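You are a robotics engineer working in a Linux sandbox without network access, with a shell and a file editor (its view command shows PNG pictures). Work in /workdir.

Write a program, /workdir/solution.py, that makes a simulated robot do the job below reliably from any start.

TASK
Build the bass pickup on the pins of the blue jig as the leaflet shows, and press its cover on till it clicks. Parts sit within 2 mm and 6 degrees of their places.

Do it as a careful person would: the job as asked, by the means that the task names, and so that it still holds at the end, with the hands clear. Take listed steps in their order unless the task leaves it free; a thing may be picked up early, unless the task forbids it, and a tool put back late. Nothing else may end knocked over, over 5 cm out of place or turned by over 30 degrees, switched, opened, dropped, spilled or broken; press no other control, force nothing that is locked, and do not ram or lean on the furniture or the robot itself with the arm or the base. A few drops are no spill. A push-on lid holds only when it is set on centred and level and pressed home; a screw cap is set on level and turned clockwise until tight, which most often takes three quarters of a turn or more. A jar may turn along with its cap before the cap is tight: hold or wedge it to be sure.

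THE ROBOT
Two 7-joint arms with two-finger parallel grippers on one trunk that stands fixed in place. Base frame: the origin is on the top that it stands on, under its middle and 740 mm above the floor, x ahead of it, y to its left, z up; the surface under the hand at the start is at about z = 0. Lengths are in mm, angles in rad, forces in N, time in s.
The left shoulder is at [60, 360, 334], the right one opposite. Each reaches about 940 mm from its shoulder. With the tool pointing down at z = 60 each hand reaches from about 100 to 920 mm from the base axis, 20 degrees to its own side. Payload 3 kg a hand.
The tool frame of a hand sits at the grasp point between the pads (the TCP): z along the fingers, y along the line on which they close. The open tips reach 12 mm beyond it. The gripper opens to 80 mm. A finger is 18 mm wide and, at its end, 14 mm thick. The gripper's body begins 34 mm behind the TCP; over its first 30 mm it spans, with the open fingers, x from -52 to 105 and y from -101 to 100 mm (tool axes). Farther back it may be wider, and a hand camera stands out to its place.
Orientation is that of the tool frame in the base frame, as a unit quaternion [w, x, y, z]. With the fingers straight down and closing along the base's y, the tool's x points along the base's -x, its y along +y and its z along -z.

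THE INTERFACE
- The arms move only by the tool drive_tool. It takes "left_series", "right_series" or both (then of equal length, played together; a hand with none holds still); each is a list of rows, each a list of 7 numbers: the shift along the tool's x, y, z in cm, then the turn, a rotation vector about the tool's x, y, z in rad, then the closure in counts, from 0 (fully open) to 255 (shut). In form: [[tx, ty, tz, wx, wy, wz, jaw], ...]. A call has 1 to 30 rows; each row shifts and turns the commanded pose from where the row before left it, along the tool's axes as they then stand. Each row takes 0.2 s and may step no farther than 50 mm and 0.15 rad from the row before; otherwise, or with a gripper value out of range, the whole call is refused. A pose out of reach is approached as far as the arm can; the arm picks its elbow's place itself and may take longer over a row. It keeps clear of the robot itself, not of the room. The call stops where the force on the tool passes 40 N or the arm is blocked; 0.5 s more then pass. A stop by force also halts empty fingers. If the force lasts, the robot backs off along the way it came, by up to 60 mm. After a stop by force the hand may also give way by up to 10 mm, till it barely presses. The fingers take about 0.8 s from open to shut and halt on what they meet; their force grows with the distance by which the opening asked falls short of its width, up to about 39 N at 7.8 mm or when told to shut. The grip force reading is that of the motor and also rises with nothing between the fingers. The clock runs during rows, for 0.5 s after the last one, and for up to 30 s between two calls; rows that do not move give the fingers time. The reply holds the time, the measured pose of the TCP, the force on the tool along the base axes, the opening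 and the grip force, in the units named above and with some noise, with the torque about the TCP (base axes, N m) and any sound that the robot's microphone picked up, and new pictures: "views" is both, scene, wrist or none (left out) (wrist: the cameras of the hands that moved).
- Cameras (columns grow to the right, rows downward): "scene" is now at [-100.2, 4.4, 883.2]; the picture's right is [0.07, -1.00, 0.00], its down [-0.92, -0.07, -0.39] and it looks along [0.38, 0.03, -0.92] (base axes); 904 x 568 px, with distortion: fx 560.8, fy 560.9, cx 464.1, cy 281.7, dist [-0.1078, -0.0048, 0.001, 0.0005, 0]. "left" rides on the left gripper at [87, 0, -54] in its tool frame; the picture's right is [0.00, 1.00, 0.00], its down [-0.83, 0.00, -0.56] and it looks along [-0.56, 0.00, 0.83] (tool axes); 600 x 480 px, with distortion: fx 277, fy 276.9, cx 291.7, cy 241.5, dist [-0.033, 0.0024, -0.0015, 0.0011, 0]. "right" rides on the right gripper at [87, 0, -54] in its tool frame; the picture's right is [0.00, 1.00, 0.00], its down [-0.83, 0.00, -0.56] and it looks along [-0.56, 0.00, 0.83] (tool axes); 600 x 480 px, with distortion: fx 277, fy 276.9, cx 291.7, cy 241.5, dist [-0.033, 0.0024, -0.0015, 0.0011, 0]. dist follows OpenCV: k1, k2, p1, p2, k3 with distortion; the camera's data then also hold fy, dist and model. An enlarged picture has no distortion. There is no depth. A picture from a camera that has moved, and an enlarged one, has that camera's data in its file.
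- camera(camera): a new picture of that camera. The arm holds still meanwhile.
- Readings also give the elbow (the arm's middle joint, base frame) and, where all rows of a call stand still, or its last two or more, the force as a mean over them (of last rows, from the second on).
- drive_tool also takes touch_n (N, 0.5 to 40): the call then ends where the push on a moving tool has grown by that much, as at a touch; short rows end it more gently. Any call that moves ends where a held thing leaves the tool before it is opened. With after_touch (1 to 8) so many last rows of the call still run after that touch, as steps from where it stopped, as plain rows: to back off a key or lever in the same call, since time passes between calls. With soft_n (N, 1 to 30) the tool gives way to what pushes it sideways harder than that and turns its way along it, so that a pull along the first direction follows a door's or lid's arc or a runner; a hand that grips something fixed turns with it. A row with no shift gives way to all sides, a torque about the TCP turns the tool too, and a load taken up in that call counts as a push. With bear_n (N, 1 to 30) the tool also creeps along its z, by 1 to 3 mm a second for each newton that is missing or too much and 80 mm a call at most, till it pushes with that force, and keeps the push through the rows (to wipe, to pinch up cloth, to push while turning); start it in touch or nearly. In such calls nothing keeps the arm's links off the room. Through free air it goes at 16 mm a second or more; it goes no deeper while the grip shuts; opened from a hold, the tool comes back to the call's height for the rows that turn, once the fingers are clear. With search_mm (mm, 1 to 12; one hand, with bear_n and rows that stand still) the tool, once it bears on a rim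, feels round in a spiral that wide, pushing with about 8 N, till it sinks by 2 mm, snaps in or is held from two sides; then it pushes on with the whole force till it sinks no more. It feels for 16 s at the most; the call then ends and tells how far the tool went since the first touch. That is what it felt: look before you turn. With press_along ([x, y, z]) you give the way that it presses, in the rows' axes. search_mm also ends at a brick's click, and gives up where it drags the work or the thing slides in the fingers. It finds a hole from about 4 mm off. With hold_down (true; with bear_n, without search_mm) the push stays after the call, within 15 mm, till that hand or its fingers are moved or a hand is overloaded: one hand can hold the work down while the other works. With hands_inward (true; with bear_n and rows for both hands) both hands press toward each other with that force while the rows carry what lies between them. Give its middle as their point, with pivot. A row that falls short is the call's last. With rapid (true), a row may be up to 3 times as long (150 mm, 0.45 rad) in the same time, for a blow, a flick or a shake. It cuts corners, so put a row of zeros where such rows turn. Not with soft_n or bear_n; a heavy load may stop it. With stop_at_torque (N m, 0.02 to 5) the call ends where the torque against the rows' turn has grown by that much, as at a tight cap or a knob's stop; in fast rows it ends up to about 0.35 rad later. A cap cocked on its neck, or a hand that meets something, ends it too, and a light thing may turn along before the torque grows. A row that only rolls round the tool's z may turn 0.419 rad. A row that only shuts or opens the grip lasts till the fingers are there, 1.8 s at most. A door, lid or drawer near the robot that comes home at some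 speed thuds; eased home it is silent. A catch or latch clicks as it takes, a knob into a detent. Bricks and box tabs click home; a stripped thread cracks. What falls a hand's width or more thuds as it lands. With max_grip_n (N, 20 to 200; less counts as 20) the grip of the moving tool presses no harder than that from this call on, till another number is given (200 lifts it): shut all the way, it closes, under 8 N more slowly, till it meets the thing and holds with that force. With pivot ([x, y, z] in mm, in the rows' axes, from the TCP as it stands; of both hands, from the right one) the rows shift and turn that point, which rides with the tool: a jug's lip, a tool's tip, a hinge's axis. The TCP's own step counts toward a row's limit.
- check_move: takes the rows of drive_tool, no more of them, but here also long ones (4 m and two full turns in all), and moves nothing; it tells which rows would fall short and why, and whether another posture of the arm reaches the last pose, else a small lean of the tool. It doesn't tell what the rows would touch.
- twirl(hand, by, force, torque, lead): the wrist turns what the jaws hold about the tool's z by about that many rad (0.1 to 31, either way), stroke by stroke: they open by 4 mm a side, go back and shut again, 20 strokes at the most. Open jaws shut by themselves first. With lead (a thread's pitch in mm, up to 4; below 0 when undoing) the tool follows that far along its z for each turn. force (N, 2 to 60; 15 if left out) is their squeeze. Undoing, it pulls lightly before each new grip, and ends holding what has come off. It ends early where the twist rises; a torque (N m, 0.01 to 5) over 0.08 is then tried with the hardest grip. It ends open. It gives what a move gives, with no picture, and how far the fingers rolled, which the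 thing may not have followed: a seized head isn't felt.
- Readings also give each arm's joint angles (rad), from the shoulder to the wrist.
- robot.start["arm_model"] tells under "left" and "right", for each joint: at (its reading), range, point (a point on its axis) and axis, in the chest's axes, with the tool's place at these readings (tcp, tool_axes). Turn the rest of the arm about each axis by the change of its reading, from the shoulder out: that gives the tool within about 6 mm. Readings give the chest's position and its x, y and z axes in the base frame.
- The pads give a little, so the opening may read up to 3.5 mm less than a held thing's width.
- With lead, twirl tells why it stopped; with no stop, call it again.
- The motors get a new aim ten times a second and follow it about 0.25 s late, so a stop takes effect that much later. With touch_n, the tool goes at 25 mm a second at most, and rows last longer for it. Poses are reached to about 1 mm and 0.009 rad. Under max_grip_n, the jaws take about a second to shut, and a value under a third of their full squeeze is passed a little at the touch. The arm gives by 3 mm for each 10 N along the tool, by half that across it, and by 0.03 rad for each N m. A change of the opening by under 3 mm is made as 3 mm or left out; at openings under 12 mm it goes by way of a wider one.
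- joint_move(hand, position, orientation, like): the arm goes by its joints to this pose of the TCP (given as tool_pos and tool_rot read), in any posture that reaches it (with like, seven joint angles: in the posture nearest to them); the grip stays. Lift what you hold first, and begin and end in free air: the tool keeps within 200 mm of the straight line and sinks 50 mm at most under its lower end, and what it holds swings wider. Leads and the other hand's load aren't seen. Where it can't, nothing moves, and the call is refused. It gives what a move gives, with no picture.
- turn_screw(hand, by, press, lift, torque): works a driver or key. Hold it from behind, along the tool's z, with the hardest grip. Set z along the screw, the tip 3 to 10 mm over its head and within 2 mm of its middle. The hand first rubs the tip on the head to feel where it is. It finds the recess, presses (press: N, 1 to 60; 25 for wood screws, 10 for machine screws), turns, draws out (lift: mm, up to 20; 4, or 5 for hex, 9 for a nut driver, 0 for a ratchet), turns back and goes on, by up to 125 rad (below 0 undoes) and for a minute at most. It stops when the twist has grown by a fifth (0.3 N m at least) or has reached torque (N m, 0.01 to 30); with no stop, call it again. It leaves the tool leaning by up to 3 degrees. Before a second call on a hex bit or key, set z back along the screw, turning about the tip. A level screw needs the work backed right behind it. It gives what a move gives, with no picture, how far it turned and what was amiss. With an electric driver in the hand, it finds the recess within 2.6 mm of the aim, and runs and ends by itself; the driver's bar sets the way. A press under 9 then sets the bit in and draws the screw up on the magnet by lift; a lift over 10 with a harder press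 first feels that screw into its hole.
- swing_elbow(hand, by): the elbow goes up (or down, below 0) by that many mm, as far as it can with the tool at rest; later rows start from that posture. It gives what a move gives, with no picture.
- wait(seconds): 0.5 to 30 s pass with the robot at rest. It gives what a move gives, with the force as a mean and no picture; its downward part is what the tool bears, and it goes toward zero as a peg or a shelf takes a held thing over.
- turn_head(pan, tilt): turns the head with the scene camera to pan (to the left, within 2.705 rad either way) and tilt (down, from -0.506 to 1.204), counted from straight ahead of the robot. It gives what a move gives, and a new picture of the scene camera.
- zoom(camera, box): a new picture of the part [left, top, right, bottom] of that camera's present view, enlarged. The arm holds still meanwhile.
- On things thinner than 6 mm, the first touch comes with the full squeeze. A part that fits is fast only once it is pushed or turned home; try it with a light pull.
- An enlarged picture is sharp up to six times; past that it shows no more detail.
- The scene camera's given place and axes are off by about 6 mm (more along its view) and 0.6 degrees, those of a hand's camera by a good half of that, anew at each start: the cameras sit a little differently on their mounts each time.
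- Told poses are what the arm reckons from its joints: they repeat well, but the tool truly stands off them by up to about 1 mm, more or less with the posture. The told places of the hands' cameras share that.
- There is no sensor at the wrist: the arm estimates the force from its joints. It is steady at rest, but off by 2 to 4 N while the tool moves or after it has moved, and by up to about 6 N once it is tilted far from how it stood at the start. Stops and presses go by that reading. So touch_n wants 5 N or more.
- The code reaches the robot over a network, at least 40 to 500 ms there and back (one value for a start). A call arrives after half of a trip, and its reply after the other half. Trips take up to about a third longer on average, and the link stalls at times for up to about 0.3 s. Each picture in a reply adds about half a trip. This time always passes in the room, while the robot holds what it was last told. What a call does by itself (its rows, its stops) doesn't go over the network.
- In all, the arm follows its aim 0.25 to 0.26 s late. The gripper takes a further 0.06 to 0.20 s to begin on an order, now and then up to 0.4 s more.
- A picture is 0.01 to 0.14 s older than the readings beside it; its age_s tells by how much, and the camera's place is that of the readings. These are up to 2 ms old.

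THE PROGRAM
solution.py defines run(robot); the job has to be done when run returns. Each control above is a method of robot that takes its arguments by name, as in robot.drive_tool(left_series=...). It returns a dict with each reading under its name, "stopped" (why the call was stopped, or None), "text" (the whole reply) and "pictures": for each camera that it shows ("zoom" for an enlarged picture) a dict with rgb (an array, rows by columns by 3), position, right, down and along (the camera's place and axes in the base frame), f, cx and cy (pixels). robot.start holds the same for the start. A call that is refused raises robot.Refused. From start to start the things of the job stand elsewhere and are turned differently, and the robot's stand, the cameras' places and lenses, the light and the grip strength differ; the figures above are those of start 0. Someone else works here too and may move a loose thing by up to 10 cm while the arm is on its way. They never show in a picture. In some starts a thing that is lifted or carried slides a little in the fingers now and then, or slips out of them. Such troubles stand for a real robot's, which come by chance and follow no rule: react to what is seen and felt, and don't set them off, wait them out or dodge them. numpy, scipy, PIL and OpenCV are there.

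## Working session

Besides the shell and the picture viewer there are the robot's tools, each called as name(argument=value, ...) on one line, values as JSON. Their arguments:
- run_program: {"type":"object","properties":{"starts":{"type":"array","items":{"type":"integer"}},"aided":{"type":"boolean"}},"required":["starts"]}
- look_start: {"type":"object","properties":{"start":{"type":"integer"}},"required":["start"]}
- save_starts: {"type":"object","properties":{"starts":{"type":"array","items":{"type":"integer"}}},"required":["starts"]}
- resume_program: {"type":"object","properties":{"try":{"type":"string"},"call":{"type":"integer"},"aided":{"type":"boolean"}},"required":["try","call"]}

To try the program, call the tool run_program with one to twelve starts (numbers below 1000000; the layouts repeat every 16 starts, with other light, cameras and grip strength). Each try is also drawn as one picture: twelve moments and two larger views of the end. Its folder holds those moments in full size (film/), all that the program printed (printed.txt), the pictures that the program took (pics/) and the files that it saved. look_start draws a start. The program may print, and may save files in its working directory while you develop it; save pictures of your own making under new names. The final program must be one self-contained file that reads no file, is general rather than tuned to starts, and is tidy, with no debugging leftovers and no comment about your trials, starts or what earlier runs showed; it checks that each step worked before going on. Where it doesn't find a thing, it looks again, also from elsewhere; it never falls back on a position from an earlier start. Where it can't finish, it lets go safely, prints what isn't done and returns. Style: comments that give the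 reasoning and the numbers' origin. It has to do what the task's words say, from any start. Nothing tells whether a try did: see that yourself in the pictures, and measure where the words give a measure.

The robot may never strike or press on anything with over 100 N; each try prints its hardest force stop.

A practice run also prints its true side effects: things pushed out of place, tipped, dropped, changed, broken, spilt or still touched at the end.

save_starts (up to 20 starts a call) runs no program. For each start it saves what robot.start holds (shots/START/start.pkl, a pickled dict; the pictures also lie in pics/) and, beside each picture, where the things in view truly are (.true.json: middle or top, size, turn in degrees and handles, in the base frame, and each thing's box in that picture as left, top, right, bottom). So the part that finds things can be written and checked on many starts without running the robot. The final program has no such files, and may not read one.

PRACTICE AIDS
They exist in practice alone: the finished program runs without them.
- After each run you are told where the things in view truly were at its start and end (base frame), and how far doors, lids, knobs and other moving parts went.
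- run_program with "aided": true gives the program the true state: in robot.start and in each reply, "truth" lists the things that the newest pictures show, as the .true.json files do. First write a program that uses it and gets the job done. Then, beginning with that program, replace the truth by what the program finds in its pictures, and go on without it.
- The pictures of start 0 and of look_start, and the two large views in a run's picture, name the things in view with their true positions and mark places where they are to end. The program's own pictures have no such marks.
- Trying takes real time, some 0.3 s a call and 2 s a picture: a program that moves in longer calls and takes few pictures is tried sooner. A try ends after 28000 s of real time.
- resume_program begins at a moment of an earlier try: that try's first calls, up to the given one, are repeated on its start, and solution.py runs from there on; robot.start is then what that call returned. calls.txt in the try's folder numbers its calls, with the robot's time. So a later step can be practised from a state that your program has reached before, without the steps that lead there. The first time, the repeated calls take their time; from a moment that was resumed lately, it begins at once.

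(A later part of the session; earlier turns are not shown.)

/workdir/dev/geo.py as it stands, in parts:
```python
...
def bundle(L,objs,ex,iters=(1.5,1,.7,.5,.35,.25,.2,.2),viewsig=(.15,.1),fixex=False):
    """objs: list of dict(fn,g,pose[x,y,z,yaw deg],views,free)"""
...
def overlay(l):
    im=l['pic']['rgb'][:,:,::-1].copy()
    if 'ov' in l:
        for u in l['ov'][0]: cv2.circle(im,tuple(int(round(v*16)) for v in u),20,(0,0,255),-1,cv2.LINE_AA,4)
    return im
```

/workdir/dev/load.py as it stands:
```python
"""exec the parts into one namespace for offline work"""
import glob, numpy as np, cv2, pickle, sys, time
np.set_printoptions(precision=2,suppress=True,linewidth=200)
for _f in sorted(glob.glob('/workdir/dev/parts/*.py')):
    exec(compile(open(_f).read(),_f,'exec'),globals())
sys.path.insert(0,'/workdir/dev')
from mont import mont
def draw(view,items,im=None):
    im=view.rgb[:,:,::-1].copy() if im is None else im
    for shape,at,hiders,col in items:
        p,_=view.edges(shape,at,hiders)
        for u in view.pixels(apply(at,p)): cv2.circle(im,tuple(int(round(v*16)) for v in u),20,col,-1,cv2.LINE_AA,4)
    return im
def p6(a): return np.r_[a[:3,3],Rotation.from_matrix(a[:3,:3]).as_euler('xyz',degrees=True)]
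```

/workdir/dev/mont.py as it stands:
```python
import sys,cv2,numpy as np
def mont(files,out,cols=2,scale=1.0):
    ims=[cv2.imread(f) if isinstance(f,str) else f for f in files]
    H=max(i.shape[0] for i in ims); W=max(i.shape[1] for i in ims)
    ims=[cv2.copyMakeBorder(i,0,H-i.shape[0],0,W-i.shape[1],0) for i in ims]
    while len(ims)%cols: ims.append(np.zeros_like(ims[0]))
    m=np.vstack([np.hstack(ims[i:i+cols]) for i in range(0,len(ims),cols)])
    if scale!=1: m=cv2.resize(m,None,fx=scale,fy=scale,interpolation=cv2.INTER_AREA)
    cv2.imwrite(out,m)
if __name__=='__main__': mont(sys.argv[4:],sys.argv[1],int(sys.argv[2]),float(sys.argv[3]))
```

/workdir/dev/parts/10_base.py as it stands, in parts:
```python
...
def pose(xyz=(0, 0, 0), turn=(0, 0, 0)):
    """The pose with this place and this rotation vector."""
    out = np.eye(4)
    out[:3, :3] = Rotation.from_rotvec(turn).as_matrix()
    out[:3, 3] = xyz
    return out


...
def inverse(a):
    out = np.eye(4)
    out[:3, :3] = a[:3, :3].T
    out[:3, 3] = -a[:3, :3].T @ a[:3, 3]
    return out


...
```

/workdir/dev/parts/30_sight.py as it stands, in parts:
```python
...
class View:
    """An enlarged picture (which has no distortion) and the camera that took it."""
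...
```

View /workdir/pics/a.png

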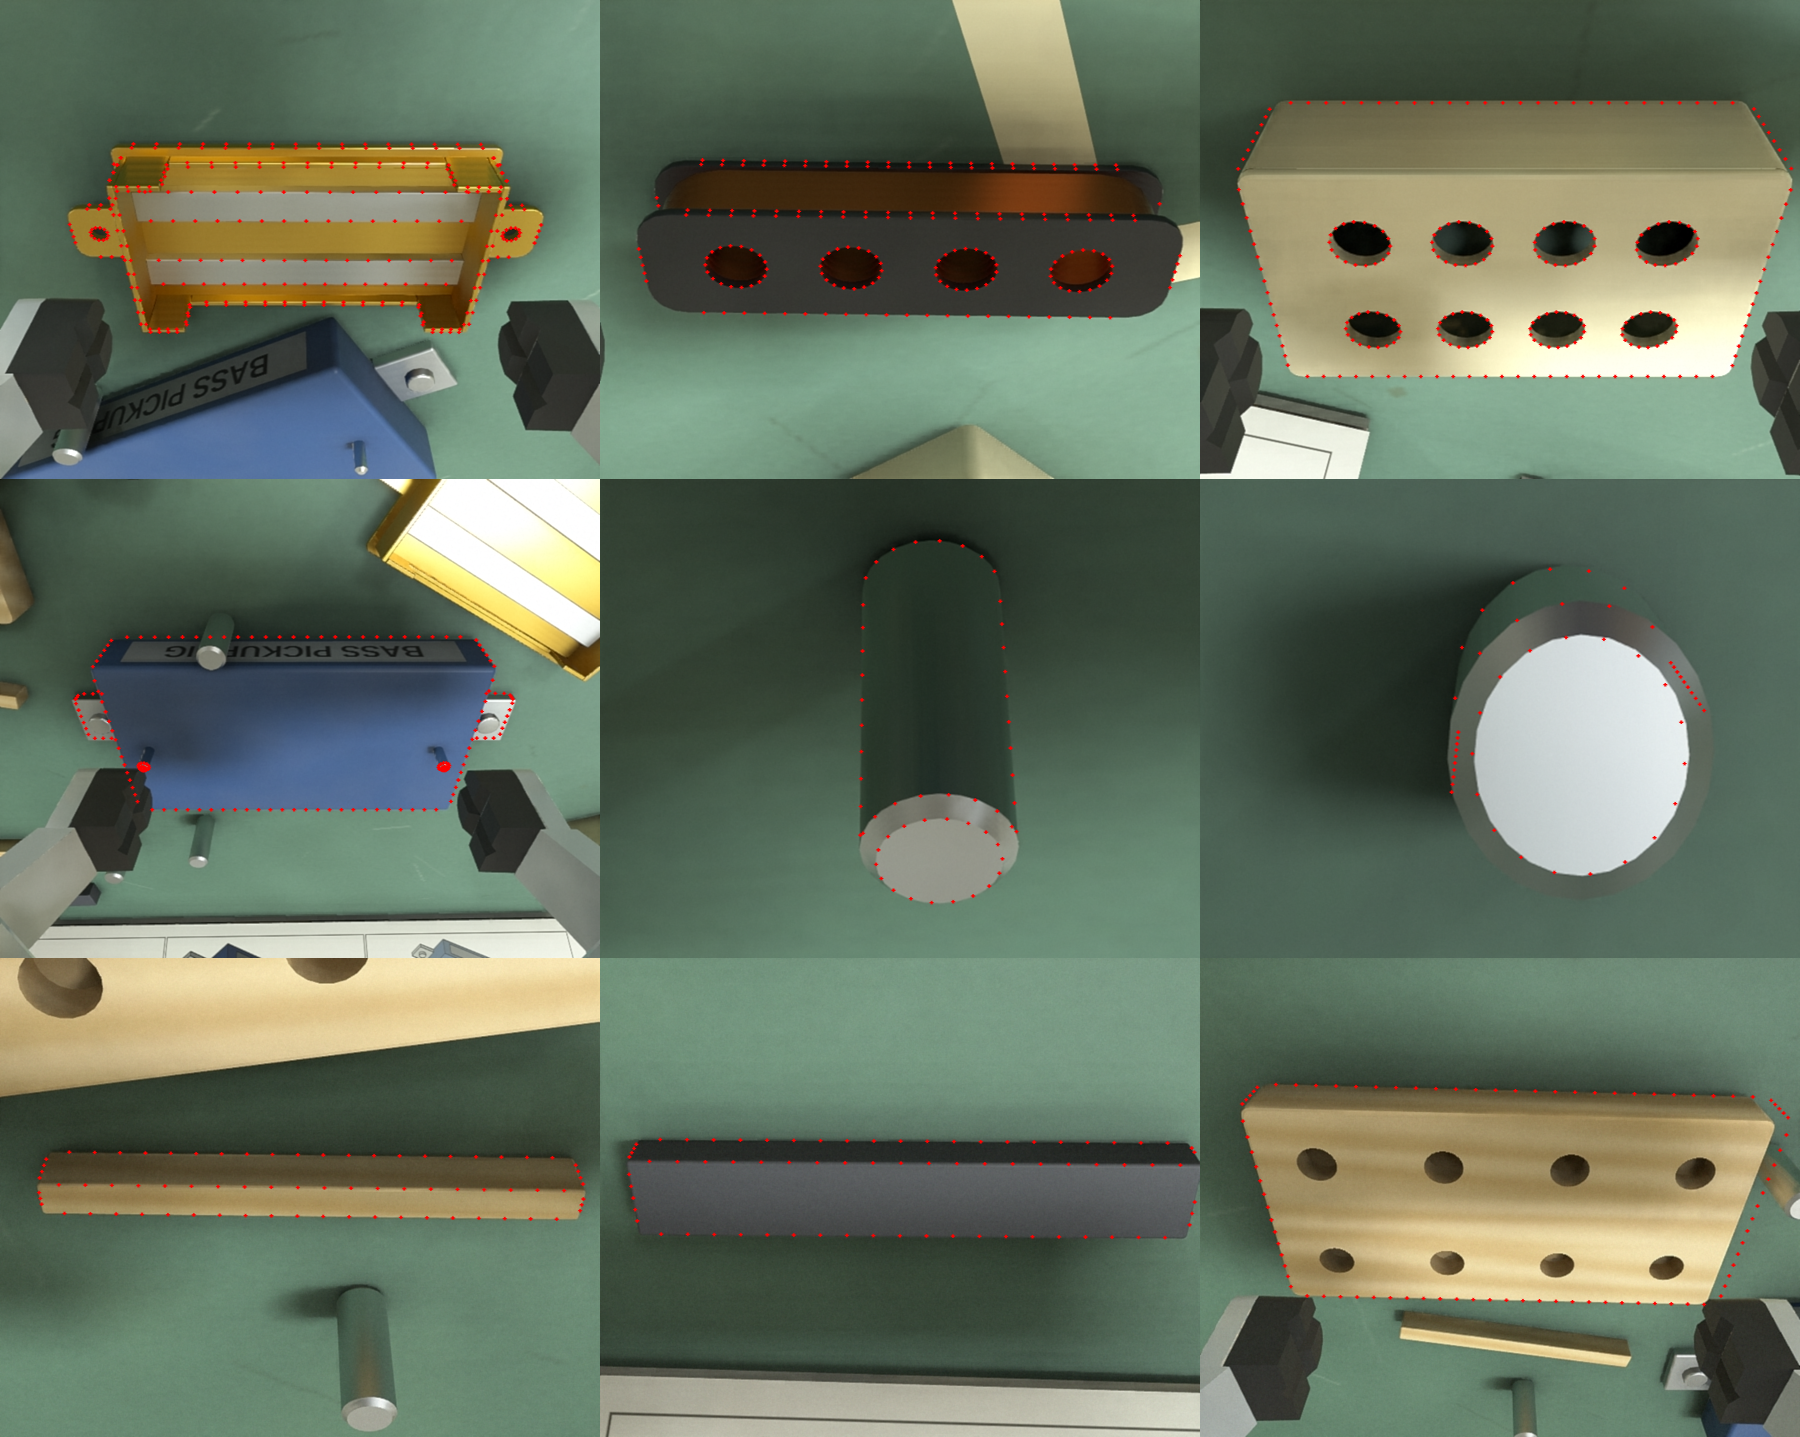

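```bash
cd /workdir && cat > dev/f3.py <<'EOF'
exec(open('/workdir/dev/load.py').read())
def toolpose(s,h):
    q=s[h+'_tool_rot']; a=pose(s[h+'_tool_pos']); a[:3,:3]=Rotation.from_quat([*q[1:],q[0]]).as_matrix(); return a
for i in range(0,16,2):
    s=pickle.load(open(f'shots/{i}/start.pkl','rb'))
    for h in('left','right'):
        v=View(s['pictures'][h]); c=inverse(toolpose(s,h))@v.pose
        print(i,h,c[:3,3],np.degrees(Rotation.from_matrix(c[:3,:3]).as_euler('xyz')),s['pictures'][h]['f'],s['pictures'][h]['cx'],s['pictures'][h]['cy'],s[h+'_tool_pos'],s[h+'_joint angles'])
    print('   scene',s['pictures']['scene']['position'],s['pictures']['scene']['f'],s['head pan, tilt'])
print(s.keys(), s['pictures']['scene'].keys()); print(np.array(s['arm_model']['right']['range']))
EOF
python3 dev/f3.py
cat > dev/g5.py <<'EOF'
import sys; sys.path.insert(0,'/workdir/dev')
from geo import *
L=pickle.load(open('runs/006_start0/log.pkl','rb'))
ex={'left':np.array([-1.15,-2.29,-0.85,.30,.54,.13]),'right':np.array([-.46,-2.34,-3.43,.6,.6,.05])}
o=dict(fn=blockm,g=dict(l=68,w=38,H=14,r=1,p=34,py=19,hr=5.2),pose=[249.5,-167.8,0,-91.8],views=[55,56,57],zs=.2)
bundle(L,[o],ex,iters=(3,2,1.5,1,.7,.5,.35,.25),fixex=True)
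from mont import mont
mont([overlay(L[i]) for i in (55,56,57)],'pics/a.png',3,1)
EOF
python3 dev/g5.py
```

```text
0 left [ 86.19  -0.23 -53.57] [-34.16  -0.06  89.97] 277.0 291.7 241.5 [532.7, 172.5, 305.2] [0.271, -0.087, 0.105, 2.244, 0.01, 0.983, 0.372]
0 right [ 86.2   -0.33 -53.6 ] [-34.19  -0.04  90.02] 277.0 291.7 241.5 [596.4, -295.1, 281.0] [0.075, 0.033, 0.045, 2.166, -0.002, 0.942, 0.12]
   scene [-100.2    4.4  883.2] 560.8 [0.075, 1.175]
2 left [ 86.5    0.37 -53.6 ] [-34.25   0.03  90.09] 277.0 291.7 241.5 [549.1, 222.9, 339.3] [0.182, -0.122, 0.089, 2.192, 0.012, 1.072, 0.265]
2 right [ 86.29   0.47 -53.87] [-34.2    0.05  90.06] 277.0 291.7 241.5 [535.9, -227.6, 333.2] [0.175, -0.159, 0.094, 2.248, 0.016, 1.051, 0.258]
   scene [-96.2   2.  886.3] 506.5 [0.031, 1.124]
4 left [ 86.5   0.5 -54. ] [-34.24   0.02  90.01] 277.0 291.7 241.5 [677.7, 154.2, 302.5] [0.253, 0.337, 0.079, 1.691, -0.03, 1.114, 0.339]
4 right [ 86.    0.8 -53.7] [-34.24   0.    89.94] 277.0 291.7 241.5 [492.3, -265.9, 280.1] [0.096, -0.25, 0.117, 2.489, 0.037, 0.902, 0.185]
   scene [-99.7  -6.7 883.6] 497.5 [-0.112, 1.168]
6 left [ 87.   -0.4 -53.7] [-34.2    0.07  90.07] 277.0 291.7 241.5 [583.7, -83.0, 285.4] [0.698, 0.464, 0.005, 1.543, -0.002, 1.136, 0.703]
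6 right [ 87.2  -0.5 -53.8] [-34.24   0.1   90.02] 277.0 291.7 241.5 [69.0, -779.5, 276.2] [-1.52, -0.314, -0.03, 2.562, -0.012, 0.892, -1.541]
   scene [-104.4  -42.8  892.1] 531.4 [-0.654, 1.038]
8 left [ 86.2  -0.2 -53.6] [-34.29   0.04  89.99] 277.0 291.7 241.5 [507.1, 153.1, 292.6] [-0.061, -0.133, 0.485, 2.313, 0.075, 0.948, 0.377]
8 right [ 86.2   0.  -53.6] [-34.3    0.05  89.98] 277.0 291.7 241.5 [555.6, -405.6, 352.2] [-0.093, -0.164, 0.0, 2.204, 0.0, 1.101, -0.093]
   scene [-99.6   0.8 883.5] 526.8 [0.014, 1.169]
10 left [ 86.29   0.07 -53.87] [-34.2    0.05  90.08] 277.0 291.7 241.5 [541.1, 143.9, 276.4] [0.311, 0.003, 0.112, 2.217, -0.002, 0.922, 0.424]
10 right [ 86.21  -0.3  -53.63] [-34.26   0.06  90.02] 277.0 291.7 241.5 [494.8, -312.1, 351.9] [0.026, -0.349, 0.077, 2.388, 0.03, 1.103, 0.086]
   scene [-95.5 -20.  889.5] 499.4 [-0.3, 1.075]
12 left [ 85.99   0.09 -53.67] [-34.17   0.08  89.96] 277.0 291.7 241.5 [551.2, -97.4, 297.9] [0.71, 0.405, 0.047, 1.602, -0.021, 1.134, 0.763]
12 right [ 86.01   0.7  -53.63] [-34.27  -0.    89.99] 277.0 291.7 241.5 [408.4, -489.3, 351.2] [-0.358, -0.565, 0.002, 2.569, 0.0, 1.138, -0.356]
   scene [-101.2  -31.9  888.8] 544.3 [-0.497, 1.086]
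14 left [ 86.7   0.1 -53.5] [-34.21   0.08  89.9 ] 277.0 291.7 241.5 [528.2, 124.4, 332.3] [0.351, -0.068, 0.115, 2.149, 0.009, 1.059, 0.461]
14 right [ 86.7    0.43 -54.  ] [-34.15   0.09  89.9 ] 277.0 291.7 241.5 [541.5, -374.0, 327.2] [-0.037, -0.19, 0.007, 2.297, 0.002, 1.035, -0.03]
   scene [-100.1  -12.   884. ] 517.4 [-0.197, 1.162]
dict_keys(['stopped', 'text', 'time', 'left_tool_pos', 'left_tool_rot', 'left_force', 'left_ft_torque', 'left_gripper_width', 'left_finger_force', 'left_joint angles', 'left_elbow', 'right_tool_pos', 'right_tool_rot', 'right_force', 'right_ft_torque', 'right_gripper_width', 'right_finger_force', 'right_joint angles', 'right_elbow', 'chest position', 'chest axes', 'head pan, tilt', 'pictures', 'arm_model']) dict_keys(['position', 'right', 'down', 'along', 'f', 'cx', 'cy', 'fy', 'dist', 'model', 'age_s', 'rgb'])
[[-2.86  2.86]
 [-1.73  1.73]
 [-2.86  2.86]
 [ 0.1   3.04]
 [-2.86  2.86]
 [-0.58  3.12]
 [-3.65  2.08]]
0 3 445 med|r| 0.776
1 2 434 med|r| 0.127
2 1.5 448 med|r| 0.071
3 1 448 med|r| 0.037
4 0.7 448 med|r| 0.039
5 0.5 448 med|r| 0.039
6 0.35 448 med|r| 0.038
7 0.25 448 med|r| 0.039
left [-1.15 -2.29 -0.85  0.3   0.54  0.13]
right [-0.46 -2.34 -3.43  0.6   0.6   0.05]
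blockm [ 249.41 -167.71    0.08  -91.75] {'l': 68.04, 'w': 35.01, 'H': 13.86, 'r': 0.94, 'p': 34.03, 'py': 17.99, 'hr': 5.23}
view offsets rms [0.05 0.07 0.06 0.07 0.06 0.02]
```

View /workdir/pics/a.png

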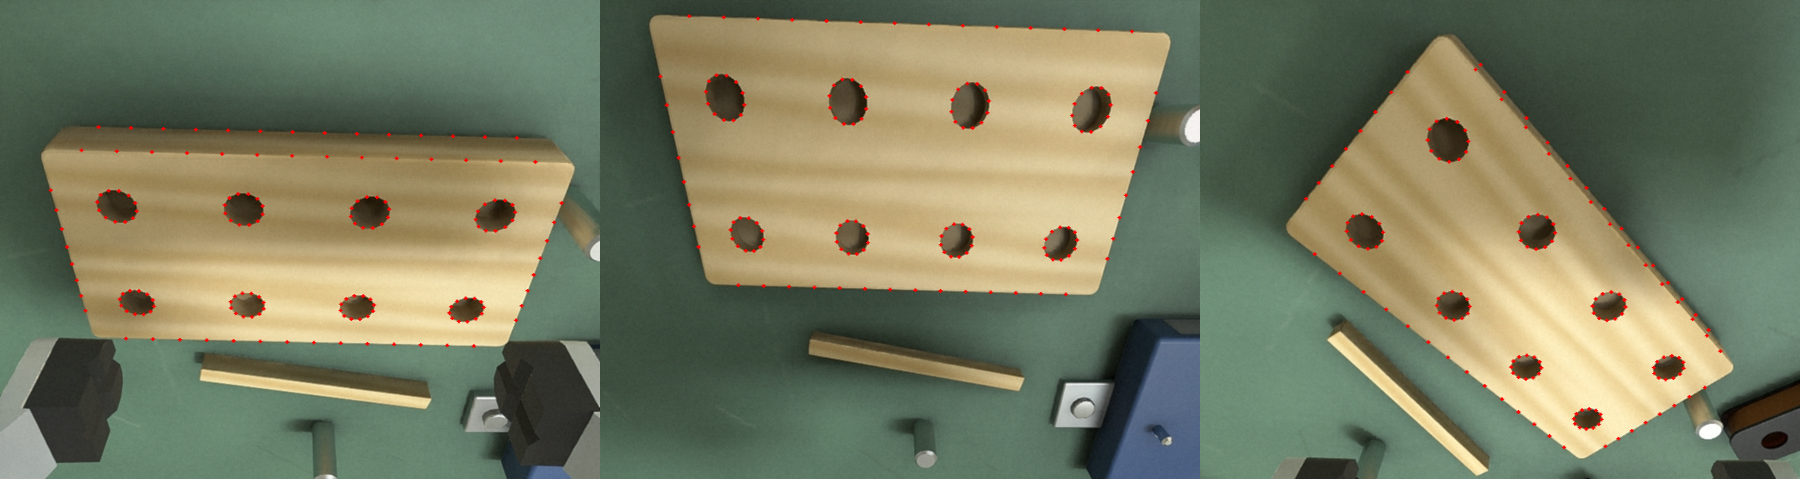

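```bash
cd /workdir && cat > dev/f3.py <<'EOF'
exec(open('/workdir/dev/load.py').read())
def toolpose(s,h):
    q=s[h+'_tool_rot']; a=pose(s[h+'_tool_pos']); a[:3,:3]=Rotation.from_quat([*q[1:],q[0]]).as_matrix(); return a
L=pickle.load(open('runs/006_start0/log.pkl','rb'))
t=None
for l in L:
    if l['state']['time']==t: continue
    t=l['state']['time']; h=l['cam']
    v=View(l['pic']); c=inverse(toolpose(l['state'],h))@v.pose
    print(h,c[:3,3],np.degrees(Rotation.from_matrix(c[:3,:3]).as_euler('xyz')),l['pic']['position'],l['state'][h+'_tool_pos'])
print(L[0]['rep'])
print(L[0]['state']['text'])
EOF
python3 dev/f3.py
```

```text
left [ 85.93  -0.16 -53.69] [-34.22  -0.03  90.03] [179.  120.5 106.2] [253.3, 77.6, 52.3]
left [ 86.25  -0.   -53.29] [-34.21  -0.01  90.02] [253.   77.8 135.9] [327.5, 34.6, 82.4]
left [ 86.26  -0.45 -53.75] [-34.17  -0.    90.06] [168.7  45.8 105.8] [252.1, 68.2, 52.2]
left [ 87.08  -0.58 -53.91] [-34.2    0.03  90.03] [211.4 -19.9 113.4] [254.3, 55.6, 59.1]
left [ 86.73  -0.53 -53.61] [-34.19   0.05  89.94] [244.9  38.3 151.9] [287.8, 113.4, 97.9]
left [ 86.74   0.21 -53.6 ] [-34.17   0.06  89.96] [294.4 -12.6 113.2] [264.9, 69.1, 59.8]
left [ 86.26  -0.13 -53.91] [-34.14   0.04  90.05] [218.4 255.2 101.1] [300.4, 228.6, 47.1]
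left [ 86.2   -0.12 -53.77] [-34.17  -0.1   90.04] [306.7 227.  115.2] [388.9, 200.7, 61.6]
left [ 86.48  -0.46 -53.46] [-34.15  -0.04  90.04] [245.5 181.6 104.8] [320.2, 225.5, 51.6]
left [ 86.75  -0.31 -53.64] [-34.15   0.    90.02] [291.3 144.6 105.3] [318.1, 227.2, 51.8]
left [ 86.91  -0.61 -53.44] [-34.14   0.01  89.93] [306.1 192.  130.8] [332.8, 274.8, 77.5]
left [ 86.49  -0.1  -53.6 ] [-34.16  -0.01  89.97] [340.3 144.4 110.4] [419.1, 179.6, 56.5]
left [ 86.51  -0.64 -53.6 ] [-34.16  -0.01  89.95] [418.7 178.9 140.8] [497.3, 214.6, 86.9]
left [ 86.01  -0.02 -53.49] [-34.21  -0.09  89.98] [346.5 215.1 118.3] [427.2, 185.9, 64.5]
left [ 86.21   0.46 -53.61] [-34.24  -0.08  89.96] [394.2 266.3 118. ] [428.8, 187.4, 64.3]
left [ 86.07   0.38 -53.71] [-34.24  -0.08  89.99] [416.2 216.8 146.7] [450.9, 138.1, 92.9]
left [ 86.2   -0.14 -53.6 ] [-34.21  -0.1   89.96] [218.6  -3.5 129.5] [304.8, -3.6, 75.9]
left [ 86.3   -0.44 -53.6 ] [-34.19  -0.08  89.97] [321.4  -3.2 178.2] [407.7, -3.0, 124.6]
left [ 86.04  -0.1  -53.43] [-34.23  -0.02  89.98] [269.5  64.8 148. ] [330.3, 3.8, 94.7]
left [ 86.56  -0.36 -53.45] [-34.2   -0.02  90.07] [269.6 -72.3 148. ] [330.4, -10.9, 94.3]
left [ 86.41   0.36 -53.58] [-34.25  -0.02  89.98] [335.8  85.6 164.6] [338.3, -0.7, 110.9]
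left [ 86.76  -0.43 -53.6 ] [-34.23   0.01  89.97] [335.1 -92.8 164.2] [338.5, -6.1, 110.6]
left [ 86.31  -0.54 -53.66] [-34.17  -0.06  89.95] [320.5 -55.2 101.1] [406.6, -54.9, 47.1]
left [ 86.41  -0.54 -53.66] [-34.15  -0.04  89.94] [405.3 -54.9 120.4] [491.5, -54.6, 66.4]
left [ 86.09   0.51 -53.8 ] [-34.2   -0.02  89.98] [390.5  16.8 103.6] [419.4, -64.3, 49.8]
right [ 86.22  -0.59 -53.6 ] [-34.24   0.01  89.95] [ 217.2 -142.7  101.5] [302.0, -159.0, 48.1]
right [ 86.34  -0.51 -53.6 ] [-34.26  -0.01  89.96] [ 307.5 -160.3  113.2] [392.4, -176.7, 59.8]
right [ 86.53  -0.61 -53.9 ] [-34.18  -0.11  90.09] [ 254.8 -216.3  103.3] [320.6, -160.0, 49.5]
right [ 87.15  -0.71 -53.85] [-34.09   0.    89.95] [ 302.3 -243.4  103.6] [318.4, -157.9, 49.5]
right [ 86.27  -0.28 -53.77] [-34.18  -0.1   90.  ] [ 423.9 -184.   125.4] [509.7, -177.3, 71.3]
right [ 86.41  -0.7  -53.67] [-34.19  -0.08  90.08] [ 480.5 -179.9  134. ] [566.4, -172.6, 80.0]
right [ 86.3   -0.84 -54.  ] [-34.15  -0.03  89.99] [ 153.2 -167.3  121.9] [239.5, -166.7, 67.9]
right [ 86.3   -0.54 -53.7 ] [-34.15  -0.04  89.95] [ 234.2 -167.2  156.1] [320.5, -166.9, 102.4]
right [ 86.83  -0.63 -53.63] [-34.15   0.04  89.98] [ 196.3 -220.6  136.1] [257.4, -158.7, 82.7]
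{'stopped': None, 'text': '1.84 times; it has an f, cx and cy of its own', '1.84 times; it has an f, cx and cy of its own': '', 'truth': [{'name': 'brass baseplate', 'centre': [264.0, 72.0, 7.0], 'size': [129.0, 57.0, 14.0], 'yaw': 60.0, 'tilt': 0, 'foot_top_z': [0.0, 15.0]}, {'name': 'ceramic bar magnet', 'centre': [493.0, -178.0, 4.0], 'size': [88.0, 13.0, 8.0], 'yaw': -86.0, 'tilt': 0, 'foot_top_z': [0.0, 8.0]}, {'name': 'maple spacer', 'centre': [318.0, -162.0, 4.0], 'size': [88.0, 7.0, 8.0], 'yaw': -101.0, 'tilt': 0, 'foot_top_z': [0.0, 8.0]}, {'name': 'wound coil', 'centre': [197.0, -49.0, 7.0], 'size': [88.0, 24.0, 13.0], 'yaw': 169.0, 'tilt': 0, 'foot_top_z': [0.0, 13.0]}, {'name': 'maple spacer', 'centre': [438.0, -168.0, 4.0], 'size': [88.0, 7.0, 8.0], 'yaw': -89.0, 'tilt': 0, 'foot_top_z': [0.0, 8.0]}, {'name': 'wound coil', 'centre': [317.0, 224.0, 7.0], 'size': [88.0, 24.0, 13.0], 'yaw': -108.0, 'tilt': 0, 'foot_top_z': [0.0, 13.0]}, {'name': 'steel pole piece', 'centre': [236.0, -90.0, 12.0], 'size': [10.0, 10.0, 24.0], 'yaw': 108.0, 'tilt': 0, 'foot_top_z': [0.0, 24.0]}, {'name': 'steel pole piece', 'centre': [416.0, -55.0, 12.0], 'size': [10.0, 10.0, 24.0], 'yaw': 31.0, 'tilt': 0, 'foot_top_z': [0.0, 24.0]}, {'name': 'steel pole piece', 'centre': [78.0, -246.0, 12.0], 'size': [10.0, 10.0, 24.0], 'yaw': -119.0, 'tilt': 0, 'foot_top_z': [0.0, 24.0]}, {'name': 'steel pole piece', 'centre': [432.0, -101.0, 12.0], 'size': [10.0, 10.0, 24.0], 'yaw': -77.0, 'tilt': 0, 'foot_top_z': [0.0, 24.0]}, {'name': 'steel pole piece', 'centre': [103.0, -172.0, 12.0], 'size': [10.0, 10.0, 24.0], 'yaw': 13.0, 'tilt': 0, 'foot_top_z': [0.0, 24.0]}, {'name': 'steel pole piece', 'centre': [354.0, -158.0, 12.0], 'size': [10.0, 10.0, 24.0], 'yaw': -111.0, 'tilt': 0, 'foot_top_z':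 [0.0, 24.0]}, {'name': 'steel pole piece', 'centre': [294.0, -34.0, 12.0], 'size': [10.0, 10.0, 24.0], 'yaw': 142.0, 'tilt': 0, 'foot_top_z': [0.0, 24.0]}, {'name': 'steel pole piece', 'centre': [427.0, -274.0, 12.0], 'size': [10.0, 10.0, 24.0], 'yaw': -46.0, 'tilt': 0, 'foot_top_z': [0.0, 24.0]}, {'name': 'cream pickup cover', 'centre': [430.0, 185.0, 12.0], 'size': [97.0, 57.0, 24.0], 'yaw': -66.0, 'tilt': 0, 'foot_top_z': [0.0, 24.0]}, {'name': 'pole block', 'centre': [249.0, -167.0, 7.0], 'size': [136.0, 70.0, 14.0], 'yaw': -92.0, 'tilt': 0, 'foot_top_z': [0.0, 14.0]}]}
time: 6.3
left_tool_pos: [253.3, 77.6, 52.3]
left_tool_rot: [-0.001, 0.26, 0.965, 0.001]
left_force: [0.0, 1.8, 0.9]
left_mean force: [-0.07, 1.54, 0.6]
left_ft_torque: [-0.1, -0.07, -0.04]
left_gripper_width: 80.2
left_finger_force: 0.1
left_joint angles: [0.62, 0.173, 0.255, 2.862, -0.368, 0.124, 0.709]
left_elbow: [156.0, 266.1, 631.9]
right_tool_pos: [450.6, -399.5, 279.8]
right_tool_rot: [0.0, -0.001, 1.0, 0.0]
right_force: [1.3, 1.9, 1.7]
right_mean force: [1.27, 1.87, 1.74]
right_ft_torque: [-0.31, -0.02, 0.0]
right_gripper_width: 80.2
right_finger_force: 0.0
right_joint angles: [-0.026, -0.408, -0.073, 2.637, -0.037, 0.911, -0.073]
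right_elbow: [10.0, -365.1, 657.0]
left joints allow a turn about the tool's z of: [5.061, -2.443]
chest position: [-0.0, -0.1, 334.0]
chest axes: [[1.0, 0.0, 0.0], [0.0, 1.0, 0.0], [0.0, 0.0, 1.0]]
head pan, tilt: [0.075, 1.175]
```

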